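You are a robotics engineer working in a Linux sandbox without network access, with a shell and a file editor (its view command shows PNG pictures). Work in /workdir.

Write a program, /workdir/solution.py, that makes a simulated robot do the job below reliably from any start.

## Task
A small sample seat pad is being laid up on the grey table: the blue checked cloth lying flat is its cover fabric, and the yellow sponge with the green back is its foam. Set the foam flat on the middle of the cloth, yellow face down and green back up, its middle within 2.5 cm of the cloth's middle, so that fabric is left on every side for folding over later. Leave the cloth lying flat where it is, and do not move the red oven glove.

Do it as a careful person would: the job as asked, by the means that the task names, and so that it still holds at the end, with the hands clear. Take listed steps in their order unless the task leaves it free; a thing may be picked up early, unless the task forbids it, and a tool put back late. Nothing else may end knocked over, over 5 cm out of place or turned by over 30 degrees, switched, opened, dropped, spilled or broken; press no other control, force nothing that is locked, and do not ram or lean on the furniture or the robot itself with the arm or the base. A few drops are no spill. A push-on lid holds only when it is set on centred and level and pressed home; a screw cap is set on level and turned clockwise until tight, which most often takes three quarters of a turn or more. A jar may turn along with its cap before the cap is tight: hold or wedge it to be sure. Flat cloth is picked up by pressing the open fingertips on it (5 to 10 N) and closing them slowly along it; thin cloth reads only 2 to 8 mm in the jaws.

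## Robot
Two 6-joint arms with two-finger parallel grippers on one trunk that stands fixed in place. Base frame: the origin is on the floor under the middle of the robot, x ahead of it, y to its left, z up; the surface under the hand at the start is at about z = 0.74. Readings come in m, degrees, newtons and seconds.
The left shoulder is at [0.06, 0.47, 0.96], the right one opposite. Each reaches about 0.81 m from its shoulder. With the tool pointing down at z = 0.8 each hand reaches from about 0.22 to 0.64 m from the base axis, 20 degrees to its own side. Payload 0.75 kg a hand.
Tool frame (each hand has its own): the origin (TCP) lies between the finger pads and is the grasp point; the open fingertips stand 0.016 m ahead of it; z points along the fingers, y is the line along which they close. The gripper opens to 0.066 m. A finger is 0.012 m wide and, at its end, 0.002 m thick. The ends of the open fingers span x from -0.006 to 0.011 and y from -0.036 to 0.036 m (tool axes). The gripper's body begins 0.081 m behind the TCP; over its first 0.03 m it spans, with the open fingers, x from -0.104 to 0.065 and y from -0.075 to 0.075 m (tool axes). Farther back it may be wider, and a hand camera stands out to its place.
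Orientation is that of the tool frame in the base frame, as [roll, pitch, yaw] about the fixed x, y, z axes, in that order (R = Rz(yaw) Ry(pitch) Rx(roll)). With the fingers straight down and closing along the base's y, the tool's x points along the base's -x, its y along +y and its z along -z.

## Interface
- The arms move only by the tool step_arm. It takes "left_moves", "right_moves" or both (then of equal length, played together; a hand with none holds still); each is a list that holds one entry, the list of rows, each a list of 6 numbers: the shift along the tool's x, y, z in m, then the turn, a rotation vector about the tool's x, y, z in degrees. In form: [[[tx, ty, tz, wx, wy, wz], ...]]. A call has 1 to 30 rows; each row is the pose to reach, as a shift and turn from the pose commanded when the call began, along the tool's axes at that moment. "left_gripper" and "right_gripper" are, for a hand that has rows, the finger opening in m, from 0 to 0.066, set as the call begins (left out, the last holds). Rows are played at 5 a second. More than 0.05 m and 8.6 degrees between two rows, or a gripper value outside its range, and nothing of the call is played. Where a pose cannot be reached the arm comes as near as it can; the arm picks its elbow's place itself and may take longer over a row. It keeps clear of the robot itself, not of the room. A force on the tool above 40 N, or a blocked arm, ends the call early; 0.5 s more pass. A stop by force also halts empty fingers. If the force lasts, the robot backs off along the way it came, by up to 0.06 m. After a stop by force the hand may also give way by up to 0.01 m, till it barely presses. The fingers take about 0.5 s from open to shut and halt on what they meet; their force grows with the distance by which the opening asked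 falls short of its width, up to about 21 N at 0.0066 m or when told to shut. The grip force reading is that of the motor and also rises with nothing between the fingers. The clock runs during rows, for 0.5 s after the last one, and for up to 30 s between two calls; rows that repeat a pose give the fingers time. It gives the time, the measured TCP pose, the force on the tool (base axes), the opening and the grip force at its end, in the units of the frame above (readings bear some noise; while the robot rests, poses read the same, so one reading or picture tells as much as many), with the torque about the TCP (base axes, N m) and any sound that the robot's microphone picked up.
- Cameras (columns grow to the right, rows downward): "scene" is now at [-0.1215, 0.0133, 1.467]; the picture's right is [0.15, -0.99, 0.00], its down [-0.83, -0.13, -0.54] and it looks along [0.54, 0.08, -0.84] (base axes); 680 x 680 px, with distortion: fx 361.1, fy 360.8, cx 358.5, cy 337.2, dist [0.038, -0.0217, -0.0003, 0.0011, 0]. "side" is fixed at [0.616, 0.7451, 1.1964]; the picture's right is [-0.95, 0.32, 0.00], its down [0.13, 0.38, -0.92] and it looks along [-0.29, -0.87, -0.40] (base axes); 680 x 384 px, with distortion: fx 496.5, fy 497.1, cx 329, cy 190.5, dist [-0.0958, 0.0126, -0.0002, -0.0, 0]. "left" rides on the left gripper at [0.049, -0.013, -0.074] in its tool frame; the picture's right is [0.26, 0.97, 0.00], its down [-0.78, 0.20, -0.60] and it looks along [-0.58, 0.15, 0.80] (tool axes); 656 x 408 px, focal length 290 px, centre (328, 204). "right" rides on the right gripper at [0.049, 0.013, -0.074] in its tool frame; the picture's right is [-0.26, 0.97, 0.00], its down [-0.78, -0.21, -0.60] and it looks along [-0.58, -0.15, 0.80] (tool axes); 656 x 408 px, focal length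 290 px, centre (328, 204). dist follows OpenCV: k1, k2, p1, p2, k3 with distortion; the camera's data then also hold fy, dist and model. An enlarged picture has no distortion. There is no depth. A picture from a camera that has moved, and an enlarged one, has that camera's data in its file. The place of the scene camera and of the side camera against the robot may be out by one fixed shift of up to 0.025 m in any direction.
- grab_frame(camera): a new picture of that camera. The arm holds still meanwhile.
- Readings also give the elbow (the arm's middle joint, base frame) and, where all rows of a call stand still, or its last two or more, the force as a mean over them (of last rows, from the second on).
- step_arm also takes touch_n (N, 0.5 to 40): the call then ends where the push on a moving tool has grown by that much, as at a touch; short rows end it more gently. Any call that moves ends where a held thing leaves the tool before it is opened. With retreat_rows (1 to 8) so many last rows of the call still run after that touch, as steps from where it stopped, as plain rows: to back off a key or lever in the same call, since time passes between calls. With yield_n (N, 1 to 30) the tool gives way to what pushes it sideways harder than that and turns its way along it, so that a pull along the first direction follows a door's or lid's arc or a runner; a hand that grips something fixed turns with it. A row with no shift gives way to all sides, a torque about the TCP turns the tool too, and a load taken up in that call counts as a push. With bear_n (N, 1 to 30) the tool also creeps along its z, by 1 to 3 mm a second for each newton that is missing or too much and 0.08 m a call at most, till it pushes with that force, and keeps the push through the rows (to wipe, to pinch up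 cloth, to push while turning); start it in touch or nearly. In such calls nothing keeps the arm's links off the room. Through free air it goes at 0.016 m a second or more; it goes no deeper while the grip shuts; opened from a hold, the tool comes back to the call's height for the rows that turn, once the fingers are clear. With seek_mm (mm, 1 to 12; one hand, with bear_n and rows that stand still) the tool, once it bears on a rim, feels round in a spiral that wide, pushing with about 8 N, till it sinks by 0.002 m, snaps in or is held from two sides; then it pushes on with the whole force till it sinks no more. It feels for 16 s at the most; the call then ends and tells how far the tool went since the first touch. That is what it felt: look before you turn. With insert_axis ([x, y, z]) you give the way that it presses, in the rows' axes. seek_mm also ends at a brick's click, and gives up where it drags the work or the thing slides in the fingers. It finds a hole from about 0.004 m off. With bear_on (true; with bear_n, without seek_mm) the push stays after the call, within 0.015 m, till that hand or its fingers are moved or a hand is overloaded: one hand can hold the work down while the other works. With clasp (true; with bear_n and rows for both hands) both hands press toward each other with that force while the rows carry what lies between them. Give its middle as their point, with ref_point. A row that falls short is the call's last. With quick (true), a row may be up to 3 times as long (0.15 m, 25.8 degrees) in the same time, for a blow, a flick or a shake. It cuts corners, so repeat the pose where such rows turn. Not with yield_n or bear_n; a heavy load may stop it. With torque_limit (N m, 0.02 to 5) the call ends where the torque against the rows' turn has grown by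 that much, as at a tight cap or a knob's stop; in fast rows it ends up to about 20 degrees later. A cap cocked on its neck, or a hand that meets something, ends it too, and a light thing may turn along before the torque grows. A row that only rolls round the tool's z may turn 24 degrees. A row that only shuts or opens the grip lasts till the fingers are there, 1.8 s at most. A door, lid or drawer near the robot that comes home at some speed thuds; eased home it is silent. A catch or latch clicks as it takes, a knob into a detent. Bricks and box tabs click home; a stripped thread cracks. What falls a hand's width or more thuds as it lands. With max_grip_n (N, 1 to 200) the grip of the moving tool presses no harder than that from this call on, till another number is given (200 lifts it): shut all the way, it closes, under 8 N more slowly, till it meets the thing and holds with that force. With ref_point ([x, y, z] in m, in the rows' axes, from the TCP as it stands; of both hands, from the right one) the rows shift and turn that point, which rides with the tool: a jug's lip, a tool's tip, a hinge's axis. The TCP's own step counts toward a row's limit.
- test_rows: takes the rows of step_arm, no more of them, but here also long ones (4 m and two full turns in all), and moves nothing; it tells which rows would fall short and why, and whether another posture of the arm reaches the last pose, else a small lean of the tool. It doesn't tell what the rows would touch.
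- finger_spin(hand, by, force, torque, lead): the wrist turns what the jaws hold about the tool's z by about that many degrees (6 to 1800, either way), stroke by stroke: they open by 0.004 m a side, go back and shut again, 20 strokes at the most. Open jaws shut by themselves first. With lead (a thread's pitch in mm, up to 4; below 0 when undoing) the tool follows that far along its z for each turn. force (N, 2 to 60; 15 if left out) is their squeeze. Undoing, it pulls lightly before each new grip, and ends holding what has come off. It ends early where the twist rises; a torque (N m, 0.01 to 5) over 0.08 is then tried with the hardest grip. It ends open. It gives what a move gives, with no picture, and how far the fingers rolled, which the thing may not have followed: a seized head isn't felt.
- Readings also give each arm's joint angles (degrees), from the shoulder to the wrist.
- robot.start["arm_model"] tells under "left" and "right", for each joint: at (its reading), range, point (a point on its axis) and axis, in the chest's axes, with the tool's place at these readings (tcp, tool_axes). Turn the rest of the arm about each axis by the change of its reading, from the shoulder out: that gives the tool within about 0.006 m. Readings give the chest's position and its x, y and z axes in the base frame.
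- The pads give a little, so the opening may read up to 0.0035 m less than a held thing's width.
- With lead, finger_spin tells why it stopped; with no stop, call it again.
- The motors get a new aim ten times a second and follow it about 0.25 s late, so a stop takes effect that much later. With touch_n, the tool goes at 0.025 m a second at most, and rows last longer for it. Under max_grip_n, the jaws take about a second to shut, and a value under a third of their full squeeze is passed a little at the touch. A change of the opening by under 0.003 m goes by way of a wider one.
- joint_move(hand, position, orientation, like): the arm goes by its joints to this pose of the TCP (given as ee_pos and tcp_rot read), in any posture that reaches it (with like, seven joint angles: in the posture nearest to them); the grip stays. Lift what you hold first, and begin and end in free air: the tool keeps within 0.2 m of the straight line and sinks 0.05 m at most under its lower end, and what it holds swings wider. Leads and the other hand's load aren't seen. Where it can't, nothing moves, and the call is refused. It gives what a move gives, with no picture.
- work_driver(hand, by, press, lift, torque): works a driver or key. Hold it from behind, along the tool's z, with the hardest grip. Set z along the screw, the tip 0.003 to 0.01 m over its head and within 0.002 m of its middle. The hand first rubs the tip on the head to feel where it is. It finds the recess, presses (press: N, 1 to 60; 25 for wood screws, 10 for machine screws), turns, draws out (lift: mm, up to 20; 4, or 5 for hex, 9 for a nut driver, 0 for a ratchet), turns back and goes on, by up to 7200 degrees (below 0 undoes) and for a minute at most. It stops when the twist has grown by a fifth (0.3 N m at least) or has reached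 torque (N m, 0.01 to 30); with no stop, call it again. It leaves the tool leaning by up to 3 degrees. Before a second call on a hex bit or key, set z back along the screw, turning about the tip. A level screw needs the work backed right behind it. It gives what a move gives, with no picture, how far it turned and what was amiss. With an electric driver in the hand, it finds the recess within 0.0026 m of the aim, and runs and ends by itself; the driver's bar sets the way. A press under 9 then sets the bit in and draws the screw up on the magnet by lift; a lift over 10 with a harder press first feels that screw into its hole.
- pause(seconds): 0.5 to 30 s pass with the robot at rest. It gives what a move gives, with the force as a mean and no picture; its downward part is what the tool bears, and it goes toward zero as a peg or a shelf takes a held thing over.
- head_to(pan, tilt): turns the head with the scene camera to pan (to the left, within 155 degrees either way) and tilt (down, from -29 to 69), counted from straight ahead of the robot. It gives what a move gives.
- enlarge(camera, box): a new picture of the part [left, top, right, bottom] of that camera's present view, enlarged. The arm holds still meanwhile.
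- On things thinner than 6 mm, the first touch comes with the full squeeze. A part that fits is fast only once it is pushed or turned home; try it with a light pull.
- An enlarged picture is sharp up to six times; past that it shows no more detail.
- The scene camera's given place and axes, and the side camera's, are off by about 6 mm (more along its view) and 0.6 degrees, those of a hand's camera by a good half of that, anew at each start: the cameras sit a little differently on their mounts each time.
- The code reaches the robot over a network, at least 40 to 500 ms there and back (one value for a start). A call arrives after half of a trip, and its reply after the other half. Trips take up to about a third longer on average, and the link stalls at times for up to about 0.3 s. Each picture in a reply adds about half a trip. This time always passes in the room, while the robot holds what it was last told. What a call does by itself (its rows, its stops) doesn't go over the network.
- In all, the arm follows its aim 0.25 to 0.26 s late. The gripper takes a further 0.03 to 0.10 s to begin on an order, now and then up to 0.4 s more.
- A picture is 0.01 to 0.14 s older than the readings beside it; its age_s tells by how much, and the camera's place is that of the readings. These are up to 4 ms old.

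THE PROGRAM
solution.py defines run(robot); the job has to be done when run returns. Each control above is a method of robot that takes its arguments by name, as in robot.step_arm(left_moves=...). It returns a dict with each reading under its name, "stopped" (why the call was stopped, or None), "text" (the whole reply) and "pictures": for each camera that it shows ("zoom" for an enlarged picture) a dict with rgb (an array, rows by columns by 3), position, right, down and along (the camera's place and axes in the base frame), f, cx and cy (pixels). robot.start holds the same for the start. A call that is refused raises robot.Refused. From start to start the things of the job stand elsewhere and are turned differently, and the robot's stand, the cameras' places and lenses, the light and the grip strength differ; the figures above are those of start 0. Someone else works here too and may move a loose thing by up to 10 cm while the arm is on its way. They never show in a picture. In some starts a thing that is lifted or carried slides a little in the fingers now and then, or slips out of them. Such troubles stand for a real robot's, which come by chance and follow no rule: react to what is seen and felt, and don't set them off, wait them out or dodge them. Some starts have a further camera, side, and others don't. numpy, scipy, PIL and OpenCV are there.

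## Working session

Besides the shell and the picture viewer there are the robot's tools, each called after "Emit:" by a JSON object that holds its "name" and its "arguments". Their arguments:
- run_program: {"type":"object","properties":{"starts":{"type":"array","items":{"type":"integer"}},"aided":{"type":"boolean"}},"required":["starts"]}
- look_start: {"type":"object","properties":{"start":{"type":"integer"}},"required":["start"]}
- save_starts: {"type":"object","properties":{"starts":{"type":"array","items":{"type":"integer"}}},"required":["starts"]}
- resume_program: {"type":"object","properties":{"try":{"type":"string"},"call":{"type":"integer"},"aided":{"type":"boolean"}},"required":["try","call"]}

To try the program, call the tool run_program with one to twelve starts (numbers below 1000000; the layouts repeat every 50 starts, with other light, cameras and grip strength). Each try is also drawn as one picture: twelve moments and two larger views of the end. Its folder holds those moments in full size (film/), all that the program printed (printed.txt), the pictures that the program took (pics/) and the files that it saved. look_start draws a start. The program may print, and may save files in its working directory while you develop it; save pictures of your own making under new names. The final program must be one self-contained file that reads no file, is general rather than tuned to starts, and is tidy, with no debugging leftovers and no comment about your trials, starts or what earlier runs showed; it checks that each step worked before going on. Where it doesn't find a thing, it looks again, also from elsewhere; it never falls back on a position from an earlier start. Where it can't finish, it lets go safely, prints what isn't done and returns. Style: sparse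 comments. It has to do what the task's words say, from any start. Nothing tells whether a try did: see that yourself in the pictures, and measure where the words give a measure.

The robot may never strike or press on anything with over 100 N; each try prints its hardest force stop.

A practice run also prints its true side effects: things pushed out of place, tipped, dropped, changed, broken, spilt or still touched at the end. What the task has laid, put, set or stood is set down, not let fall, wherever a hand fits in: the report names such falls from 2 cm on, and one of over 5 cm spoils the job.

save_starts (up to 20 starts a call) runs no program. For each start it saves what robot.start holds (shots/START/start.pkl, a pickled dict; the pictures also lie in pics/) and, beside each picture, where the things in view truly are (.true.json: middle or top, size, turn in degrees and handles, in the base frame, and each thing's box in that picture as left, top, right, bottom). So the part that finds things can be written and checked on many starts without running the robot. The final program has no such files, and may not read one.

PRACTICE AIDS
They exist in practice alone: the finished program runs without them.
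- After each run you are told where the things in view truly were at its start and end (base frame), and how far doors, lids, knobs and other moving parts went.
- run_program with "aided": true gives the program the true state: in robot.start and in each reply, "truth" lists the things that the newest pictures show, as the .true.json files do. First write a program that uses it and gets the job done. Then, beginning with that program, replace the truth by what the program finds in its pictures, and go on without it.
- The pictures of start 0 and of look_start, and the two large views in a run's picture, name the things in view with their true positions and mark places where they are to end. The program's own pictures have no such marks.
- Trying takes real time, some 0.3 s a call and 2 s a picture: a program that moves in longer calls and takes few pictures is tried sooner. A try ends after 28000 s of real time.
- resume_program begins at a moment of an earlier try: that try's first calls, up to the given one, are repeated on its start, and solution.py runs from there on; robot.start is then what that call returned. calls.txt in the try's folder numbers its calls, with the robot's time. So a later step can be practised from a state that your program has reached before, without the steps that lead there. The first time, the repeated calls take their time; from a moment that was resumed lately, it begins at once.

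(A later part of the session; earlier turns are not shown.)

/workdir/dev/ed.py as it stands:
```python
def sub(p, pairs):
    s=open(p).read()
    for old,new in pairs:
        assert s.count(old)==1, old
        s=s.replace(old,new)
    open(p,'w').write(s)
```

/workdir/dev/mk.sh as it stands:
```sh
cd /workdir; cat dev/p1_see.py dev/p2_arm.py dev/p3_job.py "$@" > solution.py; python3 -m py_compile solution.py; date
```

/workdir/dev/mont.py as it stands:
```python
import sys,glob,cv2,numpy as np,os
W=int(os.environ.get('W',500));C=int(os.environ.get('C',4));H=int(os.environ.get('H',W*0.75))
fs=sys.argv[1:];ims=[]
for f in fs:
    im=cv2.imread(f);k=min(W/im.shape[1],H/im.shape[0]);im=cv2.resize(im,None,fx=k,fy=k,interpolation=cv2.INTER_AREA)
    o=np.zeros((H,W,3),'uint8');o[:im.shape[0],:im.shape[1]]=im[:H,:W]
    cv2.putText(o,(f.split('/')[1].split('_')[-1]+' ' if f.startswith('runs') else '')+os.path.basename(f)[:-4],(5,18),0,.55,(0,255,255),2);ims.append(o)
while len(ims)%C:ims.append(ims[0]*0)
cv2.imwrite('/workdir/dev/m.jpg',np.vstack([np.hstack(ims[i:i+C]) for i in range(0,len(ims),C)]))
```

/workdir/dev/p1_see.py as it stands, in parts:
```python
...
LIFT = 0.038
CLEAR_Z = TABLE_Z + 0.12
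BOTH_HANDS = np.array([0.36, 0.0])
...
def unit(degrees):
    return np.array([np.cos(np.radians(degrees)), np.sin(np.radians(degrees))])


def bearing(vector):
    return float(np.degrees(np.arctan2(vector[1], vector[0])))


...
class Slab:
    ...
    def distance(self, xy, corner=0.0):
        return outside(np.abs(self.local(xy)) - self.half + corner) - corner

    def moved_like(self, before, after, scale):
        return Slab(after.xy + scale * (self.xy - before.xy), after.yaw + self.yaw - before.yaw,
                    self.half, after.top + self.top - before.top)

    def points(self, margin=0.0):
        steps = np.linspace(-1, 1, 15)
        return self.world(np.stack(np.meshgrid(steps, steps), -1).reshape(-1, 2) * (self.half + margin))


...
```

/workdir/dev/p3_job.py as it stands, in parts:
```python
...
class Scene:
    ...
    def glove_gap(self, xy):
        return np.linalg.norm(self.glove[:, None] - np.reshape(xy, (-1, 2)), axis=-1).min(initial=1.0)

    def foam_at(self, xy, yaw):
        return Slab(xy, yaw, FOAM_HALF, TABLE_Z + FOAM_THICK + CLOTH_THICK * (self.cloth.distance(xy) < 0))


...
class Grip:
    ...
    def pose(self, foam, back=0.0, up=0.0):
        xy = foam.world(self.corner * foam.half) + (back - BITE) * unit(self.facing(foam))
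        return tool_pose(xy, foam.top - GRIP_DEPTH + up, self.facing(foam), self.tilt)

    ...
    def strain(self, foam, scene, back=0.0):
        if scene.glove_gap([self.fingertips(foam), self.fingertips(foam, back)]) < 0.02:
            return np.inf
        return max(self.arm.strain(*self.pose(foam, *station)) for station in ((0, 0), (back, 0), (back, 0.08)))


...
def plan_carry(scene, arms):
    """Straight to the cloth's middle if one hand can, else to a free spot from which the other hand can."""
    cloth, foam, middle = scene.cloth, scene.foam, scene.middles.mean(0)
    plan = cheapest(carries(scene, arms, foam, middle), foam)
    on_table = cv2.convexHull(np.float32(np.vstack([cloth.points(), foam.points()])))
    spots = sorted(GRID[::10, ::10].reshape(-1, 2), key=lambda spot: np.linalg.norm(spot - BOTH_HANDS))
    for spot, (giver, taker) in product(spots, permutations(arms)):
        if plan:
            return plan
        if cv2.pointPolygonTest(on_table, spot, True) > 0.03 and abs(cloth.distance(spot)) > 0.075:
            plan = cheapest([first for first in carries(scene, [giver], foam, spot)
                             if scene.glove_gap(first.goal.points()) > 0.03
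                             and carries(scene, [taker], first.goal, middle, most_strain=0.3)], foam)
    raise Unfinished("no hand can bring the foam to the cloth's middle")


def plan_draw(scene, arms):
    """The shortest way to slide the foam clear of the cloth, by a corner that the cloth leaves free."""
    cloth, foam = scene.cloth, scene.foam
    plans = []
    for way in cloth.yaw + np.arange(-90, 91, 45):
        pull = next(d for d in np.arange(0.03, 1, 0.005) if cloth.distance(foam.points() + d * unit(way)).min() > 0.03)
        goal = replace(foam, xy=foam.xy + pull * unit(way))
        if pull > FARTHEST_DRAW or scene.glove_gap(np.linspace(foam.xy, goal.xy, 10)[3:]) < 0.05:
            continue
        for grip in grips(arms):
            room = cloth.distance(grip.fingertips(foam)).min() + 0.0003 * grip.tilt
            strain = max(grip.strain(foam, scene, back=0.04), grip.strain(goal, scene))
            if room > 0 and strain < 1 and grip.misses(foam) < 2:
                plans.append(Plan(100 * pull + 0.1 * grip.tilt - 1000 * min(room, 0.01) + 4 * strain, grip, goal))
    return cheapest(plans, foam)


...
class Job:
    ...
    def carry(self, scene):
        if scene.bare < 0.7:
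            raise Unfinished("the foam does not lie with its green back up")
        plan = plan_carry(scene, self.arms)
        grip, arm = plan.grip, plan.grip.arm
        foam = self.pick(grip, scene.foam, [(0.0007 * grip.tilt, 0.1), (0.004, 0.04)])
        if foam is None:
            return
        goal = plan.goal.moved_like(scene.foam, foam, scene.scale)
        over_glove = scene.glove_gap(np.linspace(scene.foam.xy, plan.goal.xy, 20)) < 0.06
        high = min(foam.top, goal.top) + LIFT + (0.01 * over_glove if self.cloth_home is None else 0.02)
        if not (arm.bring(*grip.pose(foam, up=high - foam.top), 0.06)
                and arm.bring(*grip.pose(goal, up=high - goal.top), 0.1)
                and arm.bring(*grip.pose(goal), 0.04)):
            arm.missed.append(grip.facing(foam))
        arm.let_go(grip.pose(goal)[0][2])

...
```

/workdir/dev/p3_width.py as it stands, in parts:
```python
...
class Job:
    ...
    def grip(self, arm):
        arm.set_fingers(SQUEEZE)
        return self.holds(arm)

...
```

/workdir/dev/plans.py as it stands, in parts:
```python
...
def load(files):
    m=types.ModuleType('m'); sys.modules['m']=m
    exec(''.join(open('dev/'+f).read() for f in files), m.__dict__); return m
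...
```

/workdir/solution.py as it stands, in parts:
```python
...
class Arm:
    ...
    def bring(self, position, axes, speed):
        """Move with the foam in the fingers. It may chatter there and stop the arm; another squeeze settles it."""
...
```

Emit:
{"name": "run_program", "arguments": {"starts": [620,621,622,623,624,625,626,627,628,629]}}

```text
start 620: the program ran to its end; ended at 35 s after 25 calls; force stops 0; side effects: none; picture: runs/036_start620/film.png
truly, at the start (base frame, m): sponge middle [0.358, 0.178, 0.756]; staff table top [0.43, -0.175, 0.74], turned 90.0 degrees; tea towel middle [0.37, -0.102, 0.743], its own corners [[0.537, -0.216, 0.741], [0.535, -0.211, 0.743], [0.528, -0.212, 0.744], [0.524, -0.212, 0.746]], 26% lying open; oven glove middle [0.568, 0.237, 0.754], turned 90.0 degrees
truly, at the end (base frame, m): sponge middle [0.372, -0.099, 0.76]; staff table top [0.43, -0.175, 0.74], turned 90.0 degrees; tea towel middle [0.37, -0.102, 0.743], its own corners [[0.537, -0.216, 0.741], [0.535, -0.211, 0.743], [0.528, -0.212, 0.744], [0.524, -0.212, 0.746]], 26% lying open; oven glove middle [0.568, 0.237, 0.754], turned 90.0 degrees
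Done: the foam lies on the middle of the cloth.

start 621: the program ran to its end; ended at 30 s after 24 calls; force stops 0; side effects: none; picture: runs/036_start621/film.png
truly, at the start (base frame, m): sponge middle [0.352, 0.139, 0.756]; staff table top [0.43, -0.125, 0.74], turned 90.0 degrees; tea towel middle [0.372, -0.051, 0.746], its own corners [[0.539, -0.161, 0.741], [0.537, -0.157, 0.744], [0.531, -0.159, 0.746], [0.526, -0.158, 0.748]], 25% lying open; oven glove middle [0.568, 0.038, 0.754], turned 90.0 degrees
truly, at the end (base frame, m): sponge middle [0.379, -0.048, 0.76]; staff table top [0.43, -0.125, 0.74], turned 90.0 degrees; tea towel middle [0.372, -0.051, 0.746], its own corners [[0.539, -0.161, 0.741], [0.537, -0.157, 0.744], [0.531, -0.159, 0.746], [0.526, -0.158, 0.748]], 25% lying open
Done: the foam lies on the middle of the cloth.

start 622: the program ran to its end; ended at 33 s after 25 calls; force stops 0; side effects: none; picture: runs/036_start622/film.png
truly, at the start (base frame, m): sponge middle [0.308, 0.126, 0.756]; staff table top [0.53, -0.275, 0.74], turned 90.0 degrees; tea towel middle [0.47, -0.201, 0.743], its own corners [[0.637, -0.316, 0.741], [0.635, -0.311, 0.743], [0.629, -0.312, 0.744], [0.624, -0.312, 0.746]], 26% lying open; oven glove middle [0.509, 0.079, 0.754], turned 90.0 degrees
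truly, at the end (base frame, m): sponge middle [0.474, -0.194, 0.76]; staff table top [0.53, -0.275, 0.74], turned 90.0 degrees; tea towel middle [0.47, -0.201, 0.743], its own corners [[0.637, -0.316, 0.741], [0.635, -0.311, 0.743], [0.629, -0.312, 0.744], [0.624, -0.312, 0.746]], 26% lying open; oven glove middle [0.509, 0.079, 0.754], turned 90.0 degrees
Done: the foam lies on the middle of the cloth.

start 623: the program ran to its end; ended at 35 s after 26 calls; force stops 0; side effects: none; picture: runs/036_start623/film.png
truly, at the start (base frame, m): sponge middle [0.333, 0.046, 0.756]; staff table top [0.58, -0.225, 0.74], turned 90.0 degrees; tea towel middle [0.52, -0.152, 0.743], its own corners [[0.687, -0.266, 0.741], [0.685, -0.261, 0.743], [0.678, -0.262, 0.744], [0.674, -0.262, 0.746]], 26% lying open; oven glove middle [0.597, 0.129, 0.754], turned 90.0 degrees
truly, at the end (base frame, m): sponge middle [0.521, -0.149, 0.76]; staff table top [0.58, -0.225, 0.74], turned 90.0 degrees; tea towel middle [0.52, -0.152, 0.743], its own corners [[0.687, -0.266, 0.741], [0.685, -0.261, 0.743], [0.678, -0.262, 0.744], [0.674, -0.262, 0.746]], 26% lying open; oven glove middle [0.597, 0.129, 0.754], turned 90.0 degrees
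Done: the foam lies on the middle of the cloth.

start 624: the program ran to its end; ended at 32 s after 27 calls; force stops 0; side effects: none; picture: runs/036_start624/film.png
truly, at the start (base frame, m): sponge middle [0.308, 0.104, 0.756]; staff table top [0.53, -0.175, 0.74], turned 90.0 degrees; tea towel middle [0.47, -0.102, 0.743], its own corners [[0.637, -0.216, 0.741], [0.635, -0.211, 0.743], [0.628, -0.212, 0.744], [0.624, -0.212, 0.746]], 26% lying open; oven glove middle [0.668, 0.089, 0.754], turned 90.0 degrees
truly, at the end (base frame, m): sponge middle [0.476, -0.104, 0.76]; staff table top [0.53, -0.175, 0.74], turned 90.0 degrees; tea towel middle [0.47, -0.102, 0.743], its own corners [[0.637, -0.216, 0.741], [0.635, -0.211, 0.743], [0.628, -0.212, 0.744], [0.624, -0.212, 0.746]], 26% lying open
Done: the foam lies on the middle of the cloth.

start 625: the program ran to its end; ended at 107 s after 85 calls; force stops 0; side effects: none; picture: runs/036_start625/film.png
truly, at the start (base frame, m): staff table top [0.428, 0.18, 0.74], turned 135.0 degrees; oven glove middle [0.356, 0.448, 0.754], turned 135.0 degrees; tea towel middle [0.332, 0.192, 0.752], its own corners [[0.526, 0.23, 0.741], [0.521, 0.232, 0.743], [0.517, 0.226, 0.744], [0.514, 0.223, 0.746]], 25% lying open
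truly, at the end (base frame, m): sponge middle [0.331, 0.192, 0.76]; staff table top [0.428, 0.18, 0.74], turned 135.0 degrees; oven glove middle [0.356, 0.448, 0.754], turned 135.0 degrees; tea towel middle [0.335, 0.187, 0.743], its own corners [[0.533, 0.225, 0.741], [0.529, 0.226, 0.743], [0.525, 0.22, 0.744], [0.522, 0.217, 0.746]], 26% lying open
Done: the foam lies on the middle of the cloth.

start 626: the program ran to its end; ended at 29 s after 25 calls; force stops 0; side effects: none; picture: runs/036_start626/film.png
truly, at the start (base frame, m): sponge middle [0.297, 0.068, 0.756]; staff table top [0.43, -0.225, 0.74], turned 90.0 degrees; tea towel middle [0.372, -0.151, 0.746], its own corners [[0.539, -0.261, 0.741], [0.537, -0.256, 0.744], [0.531, -0.258, 0.747], [0.526, -0.258, 0.748]], 25% lying open; oven glove middle [0.568, -0.059, 0.754], turned 90.0 degrees
truly, at the end (base frame, m): sponge middle [0.378, -0.149, 0.76]; staff table top [0.43, -0.225, 0.74], turned 90.0 degrees; tea towel middle [0.374, -0.149, 0.745], its own corners [[0.539, -0.26, 0.742], [0.538, -0.255, 0.744], [0.531, -0.257, 0.747], [0.526, -0.257, 0.748]], 26% lying open
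Done: the foam lies on the middle of the cloth.

start 627: the program ran to its end; ended at 34 s after 26 calls; force stops 0; side effects: none; picture: runs/036_start627/film.png
truly, at the start (base frame, m): sponge middle [0.378, 0.07, 0.756]; staff table top [0.63, -0.175, 0.74], turned 90.0 degrees; tea towel middle [0.57, -0.102, 0.743], its own corners [[0.737, -0.216, 0.741], [0.735, -0.211, 0.743], [0.728, -0.212, 0.744], [0.724, -0.212, 0.746]], 26% lying open; oven glove middle [0.661, 0.179, 0.754], turned 90.0 degrees
truly, at the end (base frame, m): sponge middle [0.572, -0.102, 0.76]; staff table top [0.63, -0.175, 0.74], turned 90.0 degrees; tea towel middle [0.57, -0.102, 0.743], its own corners [[0.737, -0.216, 0.741], [0.735, -0.211, 0.743], [0.728, -0.212, 0.744], [0.724, -0.212, 0.746]], 26% lying open
Done: the foam lies on the middle of the cloth.

start 628: the program ran to its end; ended at 100 s after 76 calls; force stops 0; side effects: none; picture: runs/036_start628/film.png
truly, at the start (base frame, m): sponge middle [0.446, 0.0, 0.756]; staff table top [0.48, -0.175, 0.74], turned 90.0 degrees; tea towel middle [0.421, -0.099, 0.749], its own corners [[0.588, -0.208, 0.741], [0.586, -0.204, 0.743], [0.58, -0.206, 0.744], [0.575, -0.205, 0.746]], 25% lying open; oven glove middle [0.618, 0.057, 0.754], turned 90.0 degrees
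truly, at the end (base frame, m): sponge middle [0.43, -0.106, 0.76]; staff table top [0.48, -0.175, 0.74], turned 90.0 degrees; tea towel middle [0.42, -0.105, 0.743], its own corners [[0.58, -0.226, 0.741], [0.578, -0.222, 0.743], [0.572, -0.224, 0.744], [0.567, -0.223, 0.746]], 25% lying open
Done: the foam lies on the middle of the cloth.

start 629: the program ran to its end; ended at 36 s after 26 calls; force stops 0; side effects: none; picture: runs/036_start629/film.png
truly, at the start (base frame, m): sponge middle [0.395, 0.254, 0.756]; staff table top [0.43, -0.225, 0.74], turned 90.0 degrees; tea towel middle [0.37, -0.152, 0.743], its own corners [[0.537, -0.266, 0.741], [0.535, -0.261, 0.743], [0.528, -0.262, 0.744], [0.524, -0.262, 0.746]], 26% lying open; oven glove middle [0.66, 0.129, 0.754], turned 90.0 degrees
truly, at the end (base frame, m): sponge middle [0.377, -0.154, 0.76]; staff table top [0.43, -0.225, 0.74], turned 90.0 degrees; tea towel middle [0.37, -0.152, 0.743], its own corners [[0.537, -0.266, 0.741], [0.535, -0.261, 0.743], [0.528, -0.262, 0.744], [0.524, -0.262, 0.746]], 26% lying open
Done: the foam lies on the middle of the cloth.
```

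Emit:
{"name": "run_program", "arguments": {"starts": [630,631,632,633,634,635,636,637,638,639]}}

```text
start 630: the program ran to its end; ended at 36 s after 26 calls; force stops 0; side effects: none; picture: runs/037_start630/film.png
truly, at the start (base frame, m): sponge middle [0.329, 0.264, 0.756]; staff table top [0.43, -0.175, 0.74], turned 90.0 degrees; tea towel middle [0.37, -0.102, 0.743], its own corners [[0.537, -0.216, 0.741], [0.535, -0.211, 0.743], [0.529, -0.212, 0.744], [0.524, -0.212, 0.746]], 26% lying open; oven glove middle [0.647, 0.179, 0.754], turned 90.0 degrees
truly, at the end (base frame, m): sponge middle [0.375, -0.1, 0.76]; staff table top [0.43, -0.175, 0.74], turned 90.0 degrees; tea towel middle [0.37, -0.102, 0.743], its own corners [[0.537, -0.216, 0.741], [0.535, -0.211, 0.743], [0.529, -0.212, 0.744], [0.524, -0.212, 0.746]], 26% lying open
Done: the foam lies on the middle of the cloth.

start 631: the program ran to its end; ended at 33 s after 24 calls; force stops 0; side effects: none; picture: runs/037_start631/film.png
truly, at the start (base frame, m): sponge middle [0.347, 0.043, 0.756]; staff table top [0.58, -0.225, 0.74], turned 90.0 degrees; tea towel middle [0.52, -0.152, 0.743], its own corners [[0.687, -0.266, 0.741], [0.685, -0.261, 0.743], [0.678, -0.262, 0.744], [0.674, -0.262, 0.746]], 26% lying open; oven glove middle [0.566, 0.129, 0.754], turned 90.0 degrees
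truly, at the end (base frame, m): sponge middle [0.519, -0.15, 0.76]; staff table top [0.58, -0.225, 0.74], turned 90.0 degrees; tea towel middle [0.521, -0.151, 0.743], its own corners [[0.687, -0.266, 0.741], [0.685, -0.261, 0.743], [0.678, -0.262, 0.744], [0.674, -0.262, 0.746]], 26% lying open; oven glove middle [0.566, 0.129, 0.754], turned 90.0 degrees
Done: the foam lies on the middle of the cloth.

start 632: the program ran to its end; ended at 128 s after 119 calls; force stops 0; side effects: none; picture: runs/037_start632/film.png
truly, at the start (base frame, m): staff table top [0.48, -0.125, 0.74], turned 90.0 degrees; tea towel middle [0.415, -0.052, 0.755], its own corners [[0.58, -0.161, 0.742], [0.578, -0.156, 0.744], [0.572, -0.158, 0.747], [0.567, -0.158, 0.748]], 24% lying open; oven glove middle [0.618, 0.042, 0.754], turned 90.0 degrees
truly, at the end (base frame, m): staff table top [0.48, -0.125, 0.74], turned 90.0 degrees; tea towel middle [0.411, -0.081, 0.754], its own corners [[0.485, -0.245, 0.741], [0.485, -0.241, 0.743], [0.479, -0.239, 0.744], [0.473, -0.236, 0.746]], 22% lying open
Not done: the foam was not found.

start 633: the program ran to its end; ended at 35 s after 27 calls; force stops 0; side effects: none; picture: runs/037_start633/film.png
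truly, at the start (base frame, m): sponge middle [0.288, 0.111, 0.756]; staff table top [0.48, -0.175, 0.74], turned 90.0 degrees; tea towel middle [0.42, -0.102, 0.743], its own corners [[0.587, -0.216, 0.741], [0.585, -0.211, 0.743], [0.578, -0.212, 0.744], [0.574, -0.212, 0.746]], 26% lying open; oven glove middle [0.549, 0.179, 0.754], turned 90.0 degrees
truly, at the end (base frame, m): sponge middle [0.418, -0.091, 0.76]; staff table top [0.48, -0.175, 0.74], turned 90.0 degrees; tea towel middle [0.422, -0.1, 0.743], its own corners [[0.587, -0.215, 0.741], [0.585, -0.21, 0.743], [0.579, -0.211, 0.744], [0.574, -0.211, 0.746]], 27% lying open; oven glove middle [0.549, 0.179, 0.754], turned 90.0 degrees
Done: the foam lies on the middle of the cloth.

start 634: the program ran to its end; ended at 31 s after 25 calls; force stops 0; side effects: none; picture: runs/037_start634/film.png
truly, at the start (base frame, m): sponge middle [0.402, 0.154, 0.756]; staff table top [0.43, -0.175, 0.74], turned 90.0 degrees; tea towel middle [0.37, -0.102, 0.743], its own corners [[0.537, -0.216, 0.741], [0.535, -0.211, 0.743], [0.528, -0.212, 0.744], [0.524, -0.212, 0.746]], 26% lying open; oven glove middle [0.568, 0.092, 0.754], turned 90.0 degrees
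truly, at the end (base frame, m): sponge middle [0.375, -0.101, 0.76]; staff table top [0.43, -0.175, 0.74], turned 90.0 degrees; tea towel middle [0.37, -0.102, 0.743], its own corners [[0.537, -0.216, 0.741], [0.535, -0.211, 0.743], [0.528, -0.212, 0.744], [0.524, -0.212, 0.746]], 26% lying open
Done: the foam lies on the middle of the cloth.

start 635: the program ran to its end; ended at 29 s after 24 calls; force stops 0; side effects: none; picture: runs/037_start635/film.png
truly, at the start (base frame, m): sponge middle [0.301, 0.18, 0.756]; staff table top [0.53, -0.075, 0.74], turned 90.0 degrees; tea towel middle [0.47, -0.002, 0.743], its own corners [[0.637, -0.116, 0.741], [0.635, -0.111, 0.743], [0.628, -0.112, 0.744], [0.624, -0.112, 0.746]], 26% lying open; oven glove middle [0.668, 0.203, 0.754], turned 90.0 degrees
truly, at the end (base frame, m): sponge middle [0.476, -0.005, 0.76]; staff table top [0.53, -0.075, 0.74], turned 90.0 degrees
Done: the foam lies on the middle of the cloth.

start 636: the program ran to its end; ended at 35 s after 26 calls; force stops 0; side effects: none; picture: runs/037_start636/film.png
truly, at the start (base frame, m): sponge middle [0.457, 0.101, 0.756]; staff table top [0.48, -0.225, 0.74], turned 90.0 degrees; tea towel middle [0.422, -0.151, 0.744], its own corners [[0.589, -0.263, 0.741], [0.587, -0.259, 0.743], [0.581, -0.261, 0.744], [0.575, -0.261, 0.746]], 25% lying open; oven glove middle [0.618, -0.015, 0.754], turned 90.0 degrees
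truly, at the end (base frame, m): sponge middle [0.425, -0.151, 0.76]; staff table top [0.48, -0.225, 0.74], turned 90.0 degrees; tea towel middle [0.422, -0.151, 0.744], its own corners [[0.589, -0.263, 0.741], [0.587, -0.259, 0.743], [0.581, -0.261, 0.744], [0.575, -0.261, 0.746]], 25% lying open
Done: the foam lies on the middle of the cloth.

start 637: the program ran to its end; ended at 35 s after 27 calls; force stops 0; side effects: none; picture: runs/037_start637/film.png
truly, at the start (base frame, m): sponge middle [0.327, 0.153, 0.756]; staff table top [0.48, -0.225, 0.74], turned 90.0 degrees; tea towel middle [0.42, -0.152, 0.743], its own corners [[0.587, -0.266, 0.741], [0.585, -0.261, 0.743], [0.578, -0.262, 0.744], [0.574, -0.262, 0.746]], 26% lying open; oven glove middle [0.546, 0.129, 0.754], turned 90.0 degrees
truly, at the end (base frame, m): sponge middle [0.423, -0.15, 0.76]; staff table top [0.48, -0.225, 0.74], turned 90.0 degrees; tea towel middle [0.421, -0.153, 0.743], its own corners [[0.587, -0.266, 0.741], [0.586, -0.261, 0.743], [0.579, -0.263, 0.744], [0.574, -0.263, 0.746]], 26% lying open; oven glove middle [0.546, 0.129, 0.754], turned 90.0 degrees
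Done: the foam lies on the middle of the cloth.

start 638: the program ran to its end; ended at 31 s after 25 calls; force stops 0; side effects: none; picture: runs/037_start638/film.png
truly, at the start (base frame, m): sponge middle [0.296, 0.197, 0.756]; staff table top [0.48, -0.225, 0.74], turned 90.0 degrees; oven glove middle [0.454, 0.129, 0.754], turned 90.0 degrees; tea towel middle [0.42, -0.152, 0.743], its own corners [[0.587, -0.266, 0.741], [0.585, -0.261, 0.743], [0.578, -0.262, 0.744], [0.574, -0.262, 0.746]], 26% lying open
truly, at the end (base frame, m): sponge middle [0.417, -0.152, 0.76]; staff table top [0.48, -0.225, 0.74], turned 90.0 degrees; tea towel middle [0.421, -0.153, 0.743], its own corners [[0.588, -0.266, 0.741], [0.587, -0.261, 0.743], [0.58, -0.263, 0.744], [0.575, -0.263, 0.746]], 26% lying open; oven glove middle [0.455, 0.125, 0.754], turned 93.0 degrees
Done: the foam lies on the middle of the cloth.

start 639: the program ran to its end; ended at 34 s after 28 calls; force stops 0; side effects: none; picture: runs/037_start639/film.png
truly, at the start (base frame, m): sponge middle [0.417, 0.067, 0.756]; staff table top [0.48, -0.225, 0.74], turned 90.0 degrees; tea towel middle [0.42, -0.152, 0.743], its own corners [[0.587, -0.266, 0.741], [0.585, -0.261, 0.743], [0.578, -0.262, 0.744], [0.574, -0.262, 0.746]], 26% lying open
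truly, at the end (base frame, m): sponge middle [0.425, -0.143, 0.76]; staff table top [0.48, -0.225, 0.74], turned 90.0 degrees; tea towel middle [0.42, -0.152, 0.743], its own corners [[0.587, -0.266, 0.741], [0.585, -0.261, 0.743], [0.578, -0.262, 0.744], [0.574, -0.262, 0.746]], 26% lying open
Done: the foam lies on the middle of the cloth.
```

Emit:
{"name": "run_program", "arguments": {"starts": [640,641,642,643,644,645,646,647,648,649]}}

```text
start 640: the program ran to its end; ended at 37 s after 26 calls; force stops 0; side effects: none; picture: runs/038_start640/film.png
truly, at the start (base frame, m): sponge middle [0.358, 0.214, 0.756]; staff table top [0.43, -0.175, 0.74], turned 90.0 degrees; tea towel middle [0.372, -0.1, 0.743], its own corners [[0.539, -0.213, 0.741], [0.537, -0.209, 0.743], [0.53, -0.211, 0.744], [0.525, -0.21, 0.746]], 26% lying open; oven glove middle [0.568, 0.113, 0.754], turned 90.0 degrees
truly, at the end (base frame, m): sponge middle [0.37, -0.098, 0.76]; staff table top [0.43, -0.175, 0.74], turned 90.0 degrees; tea towel middle [0.373, -0.101, 0.743], its own corners [[0.541, -0.213, 0.741], [0.539, -0.209, 0.743], [0.532, -0.211, 0.744], [0.527, -0.21, 0.746]], 25% lying open; oven glove middle [0.568, 0.113, 0.754], turned 90.0 degrees
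Done: the foam lies on the middle of the cloth.

start 641: the program ran to its end; ended at 31 s after 24 calls; force stops 0; side effects: none; picture: runs/038_start641/film.png
truly, at the start (base frame, m): sponge middle [0.369, 0.13, 0.756]; staff table top [0.53, -0.275, 0.74], turned 90.0 degrees; tea towel middle [0.47, -0.201, 0.743], its own corners [[0.637, -0.316, 0.741], [0.635, -0.311, 0.743], [0.629, -0.312, 0.744], [0.624, -0.312, 0.746]], 26% lying open; oven glove middle [0.668, 0.11, 0.754], turned 90.0 degrees
truly, at the end (base frame, m): sponge middle [0.471, -0.192, 0.76]; staff table top [0.53, -0.275, 0.74], turned 90.0 degrees; tea towel middle [0.47, -0.201, 0.743], its own corners [[0.637, -0.316, 0.741], [0.635, -0.311, 0.743], [0.629, -0.312, 0.744], [0.624, -0.312, 0.746]], 26% lying open
Done: the foam lies on the middle of the cloth.

start 642: the program ran to its end; ended at 31 s after 25 calls; force stops 0; side effects: none; picture: runs/038_start642/film.png
truly, at the start (base frame, m): sponge middle [0.429, 0.043, 0.756]; staff table top [0.43, -0.225, 0.74], turned 90.0 degrees; tea towel middle [0.371, -0.151, 0.743], its own corners [[0.539, -0.263, 0.741], [0.537, -0.258, 0.743], [0.53, -0.26, 0.744], [0.526, -0.26, 0.746]], 26% lying open; oven glove middle [0.568, 0.032, 0.754], turned 90.0 degrees
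truly, at the end (base frame, m): sponge middle [0.37, -0.154, 0.76]; staff table top [0.43, -0.225, 0.74], turned 90.0 degrees; tea towel middle [0.371, -0.151, 0.743], its own corners [[0.539, -0.263, 0.741], [0.537, -0.258, 0.743], [0.53, -0.26, 0.744], [0.526, -0.26, 0.746]], 26% lying open
Done: the foam lies on the middle of the cloth.

start 643: the program ran to its end; ended at 35 s after 26 calls; force stops 0; side effects: none; picture: runs/038_start643/film.png
truly, at the start (base frame, m): sponge middle [0.33, 0.169, 0.756]; staff table top [0.53, -0.275, 0.74], turned 90.0 degrees; tea towel middle [0.47, -0.202, 0.743], its own corners [[0.637, -0.316, 0.741], [0.635, -0.311, 0.743], [0.628, -0.312, 0.744], [0.624, -0.312, 0.746]], 26% lying open; oven glove middle [0.618, 0.079, 0.754], turned 90.0 degrees
truly, at the end (base frame, m): sponge middle [0.465, -0.204, 0.76]; staff table top [0.53, -0.275, 0.74], turned 90.0 degrees; tea towel middle [0.47, -0.202, 0.743], its own corners [[0.637, -0.316, 0.741], [0.635, -0.311, 0.743], [0.628, -0.312, 0.744], [0.624, -0.312, 0.746]], 26% lying open
Done: the foam lies on the middle of the cloth.

start 644: the program ran to its end; ended at 32 s after 25 calls; force stops 0; side effects: none; picture: runs/038_start644/film.png
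truly, at the start (base frame, m): sponge middle [0.333, 0.033, 0.756]; staff table top [0.58, -0.225, 0.74], turned 90.0 degrees; tea towel middle [0.52, -0.152, 0.743], its own corners [[0.687, -0.266, 0.741], [0.685, -0.261, 0.743], [0.678, -0.262, 0.744], [0.674, -0.262, 0.746]], 26% lying open; oven glove middle [0.638, 0.129, 0.754], turned 90.0 degrees
truly, at the end (base frame, m): sponge middle [0.524, -0.149, 0.76]; staff table top [0.58, -0.225, 0.74], turned 90.0 degrees; tea towel middle [0.52, -0.152, 0.743], its own corners [[0.687, -0.266, 0.741], [0.685, -0.261, 0.743], [0.678, -0.262, 0.744], [0.674, -0.262, 0.746]], 26% lying open
Done: the foam lies on the middle of the cloth.

start 645: the program ran to its end; ended at 35 s after 30 calls; force stops 0; side effects: none; picture: runs/038_start645/film.png
truly, at the start (base frame, m): sponge middle [0.467, 0.079, 0.756]; staff table top [0.43, -0.225, 0.74], turned 90.0 degrees; tea towel middle [0.37, -0.152, 0.743], its own corners [[0.537, -0.266, 0.741], [0.535, -0.261, 0.743], [0.529, -0.262, 0.744], [0.524, -0.262, 0.746]], 26% lying open; oven glove middle [0.605, 0.129, 0.754], turned 90.0 degrees
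truly, at the end (base frame, m): sponge middle [0.371, -0.149, 0.76]; staff table top [0.43, -0.225, 0.74], turned 90.0 degrees; tea towel middle [0.37, -0.152, 0.743], its own corners [[0.537, -0.266, 0.741], [0.535, -0.261, 0.743], [0.529, -0.262, 0.744], [0.524, -0.262, 0.746]], 26% lying open; oven glove middle [0.605, 0.129, 0.754], turned 90.0 degrees
Done: the foam lies on the middle of the cloth.

start 646: the program ran to its end; ended at 97 s after 73 calls; force stops 0; side effects: none; picture: runs/038_start646/film.png
truly, at the start (base frame, m): sponge middle [0.395, -0.017, 0.756]; staff table top [0.48, -0.175, 0.74], turned 90.0 degrees; tea towel middle [0.419, -0.099, 0.751], its own corners [[0.585, -0.206, 0.741], [0.583, -0.201, 0.743], [0.577, -0.203, 0.744], [0.572, -0.203, 0.746]], 24% lying open; oven glove middle [0.618, 0.007, 0.754], turned 90.0 degrees
truly, at the end (base frame, m): sponge middle [0.422, -0.1, 0.76]; staff table top [0.48, -0.175, 0.74], turned 90.0 degrees; tea towel middle [0.415, -0.104, 0.744], its own corners [[0.568, -0.232, 0.741], [0.567, -0.229, 0.743], [0.56, -0.23, 0.744], [0.555, -0.23, 0.746]], 25% lying open
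Done: the foam lies on the middle of the cloth.

start 647: the program ran to its end; ended at 32 s after 24 calls; force stops 0; side effects: none; picture: runs/038_start647/film.png
truly, at the start (base frame, m): sponge middle [0.313, 0.087, 0.756]; staff table top [0.48, -0.175, 0.74], turned 90.0 degrees; tea towel middle [0.421, -0.101, 0.745], its own corners [[0.588, -0.212, 0.741], [0.587, -0.208, 0.743], [0.581, -0.21, 0.744], [0.575, -0.21, 0.746]], 25% lying open; oven glove middle [0.618, 0.022, 0.754], turned 90.0 degrees
truly, at the end (base frame, m): sponge middle [0.423, -0.101, 0.76]; staff table top [0.48, -0.175, 0.74], turned 90.0 degrees; tea towel middle [0.421, -0.101, 0.745], its own corners [[0.588, -0.212, 0.741], [0.587, -0.208, 0.743], [0.581, -0.21, 0.744], [0.576, -0.21, 0.746]], 25% lying open
Done: the foam lies on the middle of the cloth.

start 648: the program ran to its end; ended at 30 s after 24 calls; force stops 0; side effects: none; picture: runs/038_start648/film.png
truly, at the start (base frame, m): sponge middle [0.404, 0.128, 0.756]; staff table top [0.43, -0.175, 0.74], turned 90.0 degrees; tea towel middle [0.37, -0.102, 0.743], its own corners [[0.537, -0.216, 0.741], [0.535, -0.211, 0.743], [0.528, -0.212, 0.744], [0.524, -0.212, 0.746]], 26% lying open; oven glove middle [0.568, 0.225, 0.754], turned 90.0 degrees
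truly, at the end (base frame, m): sponge middle [0.365, -0.098, 0.76]; staff table top [0.43, -0.175, 0.74], turned 90.0 degrees; tea towel middle [0.37, -0.102, 0.743], its own corners [[0.537, -0.216, 0.741], [0.535, -0.211, 0.743], [0.528, -0.212, 0.744], [0.524, -0.212, 0.746]], 26% lying open; oven glove middle [0.568, 0.225, 0.754], turned 90.0 degrees
Done: the foam lies on the middle of the cloth.

start 649: the program ran to its end; ended at 40 s after 31 calls; force stops 0; side effects: none; picture: runs/038_start649/film.png
truly, at the start (base frame, m): sponge middle [0.332, -0.008, 0.758]; staff table top [0.48, -0.225, 0.74], turned 90.0 degrees; tea towel middle [0.417, -0.148, 0.746], its own corners [[0.583, -0.263, 0.741], [0.581, -0.259, 0.743], [0.575, -0.259, 0.744], [0.57, -0.258, 0.746]], 26% lying open; oven glove middle [0.56, 0.129, 0.754], turned 90.0 degrees
truly, at the end (base frame, m): sponge middle [0.341, -0.001, 0.756]; staff table top [0.48, -0.225, 0.74], turned 90.0 degrees; tea towel middle [0.415, -0.136, 0.746], its own corners [[0.572, -0.262, 0.741], [0.57, -0.258, 0.743], [0.564, -0.257, 0.744], [0.559, -0.256, 0.746]], 25% lying open; oven glove middle [0.56, 0.129, 0.754], turned 90.0 degrees
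Not done: the foam is caught in the cloth.
```

```bash
cd /workdir; cat dev/ends.py; cat runs/037_start638/calls.txt | cut -c1-260; ls runs/037_start638/pics runs/037_start638/film
```

```text
import sys,glob,pickle,cv2,numpy as np
ims=[]
for d in sys.argv[1:]:
    zs=[f for f in sorted(glob.glob(d+'/pics/*zoom*.png'))]
    col=[]
    for f in (zs[0],zs[-1]):
        im=cv2.imread(f); h,w=im.shape[:2]; s=min(330/w,330/h); im=cv2.resize(im,None,fx=s,fy=s); o=np.zeros((330,330,3),'uint8'); o[:im.shape[0],:im.shape[1]]=im[:330,:330]
        cv2.putText(o,d.split('start')[1],(5,22),0,.7,(0,255,255),2); col.append(o)
    ims.append(np.vstack(col))
while len(ims)%6 and len(ims)>6: ims.append(ims[0]*0)
cv2.imwrite('dev/m.jpg',np.vstack([np.hstack(ims[i:i+6]) for i in range(0,len(ims),6)]))
1 3.0 s step_arm
2 3.0 s grab_frame
3 3.6 s enlarge
4 4.4 s test_rows
5 4.5 s test_rows
6 7.5 s step_arm
7 7.6 s grab_frame
8 9.4 s step_arm
9 9.5 s grab_frame
10 11.6 s step_arm
11 11.6 s grab_frame
12 13.4 s step_arm
13 13.5 s grab_frame
14 15.4 s step_arm
15 15.4 s grab_frame
16 20.1 s step_arm
17 20.1 s grab_frame
18 22.2 s step_arm
19 22.2 s grab_frame
20 24.7 s step_arm
21 26.0 s step_arm
22 27.3 s step_arm
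23 30.7 s step_arm
24 30.7 s grab_frame
25 31.2 s enlarge
runs/037_start638/film:
00_0s.png
01_3s.png
02_3s.png
03_9s.png
04_15s.png
05_15s.png
06_22s.png
07_22s.png
08_27s.png
09_31s.png
10_31s.png
11_31s.png

runs/037_start638/pics:
000_left.json
000_left.png
000_right.json
000_right.png
000_scene.json
000_scene.png
000_side.json
000_side.png
002_scene.json
002_scene.png
003_zoom.json
003_zoom.png
007_left.json
007_left.png
010_left.json
010_left.png
012_left.json
012_left.png
014_left.json
014_left.png
017_left.json
017_left.png
019_left.json
019_left.png
022_left.json
022_left.png
028_scene.json
028_scene.png
029_zoom.json
029_zoom.png
```

View /workdir/runs/037_start638/film.png

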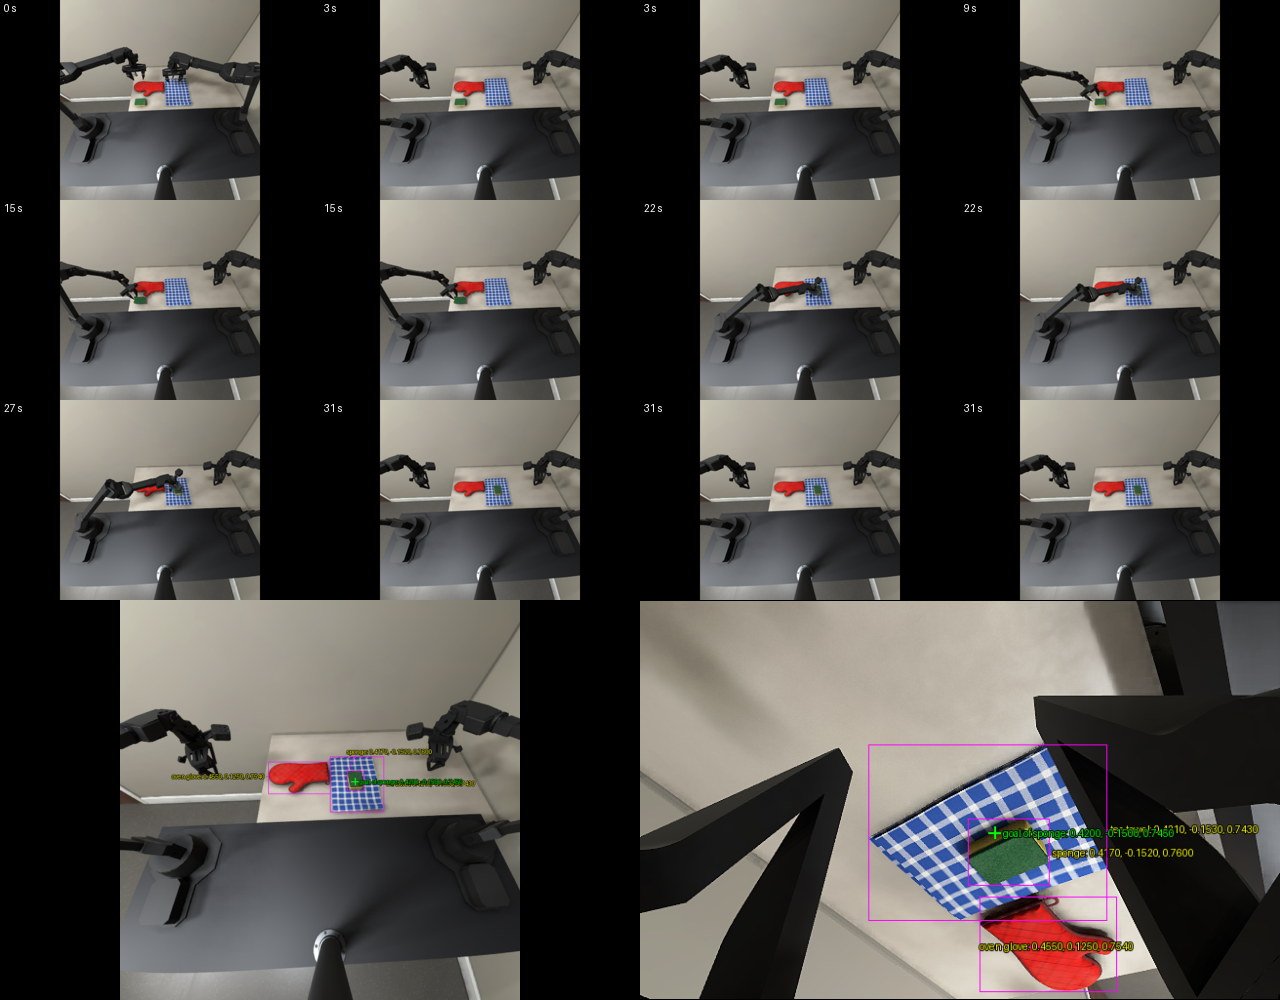

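```bash
cd /workdir && P=runs/037_start638/pics; W=640 H=400 C=2 python3 dev/mont.py $P/003_zoom.png $P/029_zoom.png $P/014_left.png $P/017_left.png $P/019_left.png $P/022_left.png; for n in 014 017 019 022; do python3 -c "
import json;d=json.load(open('$P/${n}_left.json'));print({k:d[k] for k in d if k in('position','along')})"; done
```

```text
{'position': [0.3668, 0.2912, 0.8072], 'along': [-0.5874, -0.7104, -0.3878]}
{'position': [0.3659, 0.2946, 0.8552], 'along': [-0.5871, -0.709, -0.3908]}
{'position': [0.3273, -0.0744, 0.8557], 'along': [0.7101, -0.5606, -0.426]}
{'position': [0.3238, -0.0766, 0.8119], 'along': [0.704, -0.5699, -0.424]}
```

View /workdir/dev/m.jpg

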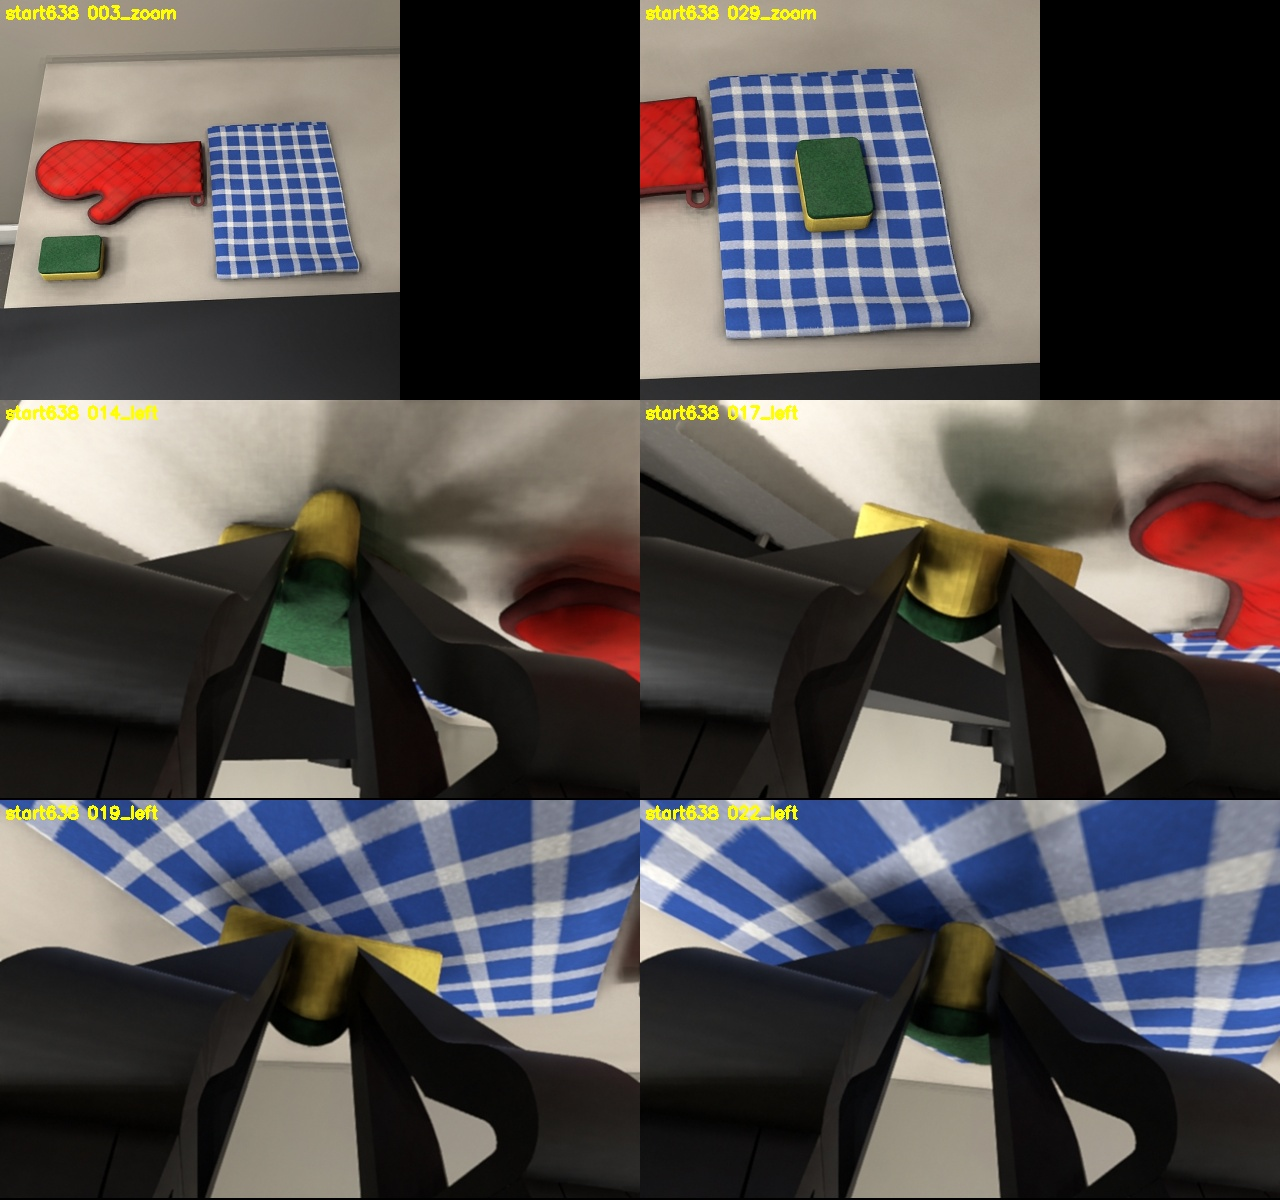

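```bash
cd /workdir && python3 - <<'E'
import sys; sys.path.insert(0,'dev')
from ed import sub
sub('dev/p3_job.py',[
("""    def foam_at(self, xy, yaw):
""","""    def surely_on_table(self, xy):
        hull = cv2.convexHull(np.float32(np.vstack([self.cloth.points(), self.foam.points()])))
        return cv2.pointPolygonTest(hull, xy, True) > 0.03

    def foam_at(self, xy, yaw):
"""),
("""    on_table = cv2.convexHull(np.float32(np.vstack([cloth.points(), foam.points()])))
""",""),
("""        if cv2.pointPolygonTest(on_table, spot, True) > 0.03 and abs""","""        if scene.surely_on_table(spot) and abs"""),
("""def plan_draw(scene, arms):
""","""def plan_route(scene, plan):
    \"\"\"The places that the foam is to pass, round the glove if there is room, and how near to the glove it comes.\"\"\"
    foam, goal = scene.foam, plan.goal

    def between(a, b, done):
        return replace(a, xy=a.xy + done * (b.xy - a.xy), yaw=a.yaw + done * (b.yaw - a.yaw))

    def gap(route):
        return min(between(a, b, done).distance(scene.glove).min(initial=GLOVE_BERTH)
                   for a, b in zip([foam] + route, route) for done in np.linspace(0, 1, 20))

    routes = [[goal]]
    for aside, turned in product((0.03, -0.03, 0.06, -0.06, 0.09, -0.09), (0.5, 0)):
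        xy = (foam.xy + goal.xy) / 2 + aside * unit(bearing(goal.xy - foam.xy) + 90)
        halfway = replace(between(foam, goal, turned), xy=xy)
        if scene.surely_on_table(xy) and plan.grip.strain(halfway, scene) < 1:
            routes.append([halfway, goal])
    route = max(routes, key=gap)
    return route, gap(route)


def plan_draw(scene, arms):
"""),
("""        goal = plan.goal.moved_like(scene.foam, foam, scene.scale)
        over_glove = scene.glove_gap(np.linspace(scene.foam.xy, plan.goal.xy, 20)) < 0.06
        high = min(foam.top, goal.top) + LIFT + (0.01 * over_glove if self.cloth_home is None else 0.02)
        if not (arm.bring(*grip.pose(foam, up=high - foam.top), 0.06)
                and arm.bring(*grip.pose(goal, up=high - goal.top), 0.1)
""","""        route, glove_gap = plan_route(scene, plan)
        route = [place.moved_like(scene.foam, foam, scene.scale) for place in route]
        goal = route[-1]
        # The foam sags in the fingers: it goes higher over the glove, or over cloth that has lain on it.
        high = min(foam.top, goal.top) + LIFT + max(0.03 * (glove_gap < 0.005), 0.02 * (self.cloth_home is not None))
        if not (arm.bring(*grip.pose(foam, up=high - foam.top), 0.06)
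                and all(arm.bring(*grip.pose(place, up=high - place.top), 0.1) for place in route)
"""),
])
sub('dev/p1_see.py',[("CLEAR_Z = ","GLOVE_BERTH = 0.025\nCLEAR_Z = ")])
E
sh dev/mk.sh; awk 'length>120' solution.py; cat dev/plans.py; ls shots | tr '\n' ' '
```

```text
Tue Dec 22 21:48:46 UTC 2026
import sys,pickle,glob,time,types,re
import numpy as np
def load(files):
    m=types.ModuleType('m'); sys.modules['m']=m
    exec(''.join(open('dev/'+f).read() for f in files), m.__dict__); return m
new=load(['p1_see.py','p2_arm.py','p3_job.py']); old=load(['p1_v26.py','p2_v26.py','p3_v26.py'])
class R:
    def test_rows(s,**k): return {'text':''}
for d in sorted(glob.glob('runs/01[89]_*')+glob.glob('runs/02[01]_*'),key=lambda d:int(d.split('start')[1])):
    n=int(d.split('start')[1])
    z=pickle.load(open(sorted(glob.glob(d+'/c*_scene.pkl'))[1],'rb')); o=pickle.load(open(sorted(glob.glob(d+'/c*_scene.pkl'))[0],'rb'))
    out=f'{n} '
    v=new.View(list(z['pictures'].values())[0]); ov=new.View(list(o['pictures'].values())[0])
    cloth=new.find_cloth(v); foam,bare=new.find_foam(v); glove=new.GRID[ov.map(ov.red,.76)][::5]
    for m in (old,new):
        sc=m.Scene(cloth,foam,bare,glove); arms=[m.Arm(R(),z,h) for h in ('left','right')]
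        if foam is None: continue
        t=time.process_time()
        try: p=m.plan_carry(sc,arms) if sc.foam_free else m.plan_draw(sc,arms)
        except Exception as e: out+=str(e); continue
        t=time.process_time()-t
        if not p: out+=' None |'; continue
        g=new.Grip(new.Arm(R(),z,p.grip.arm.name),p.grip.corner,p.grip.tilt); s2=new.Scene(cloth,foam,bare,glove)
        out+=f"{'C' if sc.foam_free else 'D'} {p.grip.arm.name[0]} f{new.wrap(g.facing(foam)):5.0f} t{g.tilt:2d} tw{new.wrap(p.goal.yaw-foam.yaw):4.0f} {'HO' if sc.foam_free and np.linalg.norm(p.goal.xy-cloth.xy)>.01 else '  '} st {g.strain(foam,s2):.2f} {g.strain(p.goal,s2):.2f} {t:.1f}s | "
    print(out)
0 1 10 102 11 118 12 125 13 132 14 15 16 17 18 19 2 20 21 22 23 24 25 26 27 28 29 3 30 31 32 33 34 35 36 37 38 39 4 40 41 42 43 44 45 46 47 48 49 5 52 6 60 68 7 75 78 8 82 9 
```

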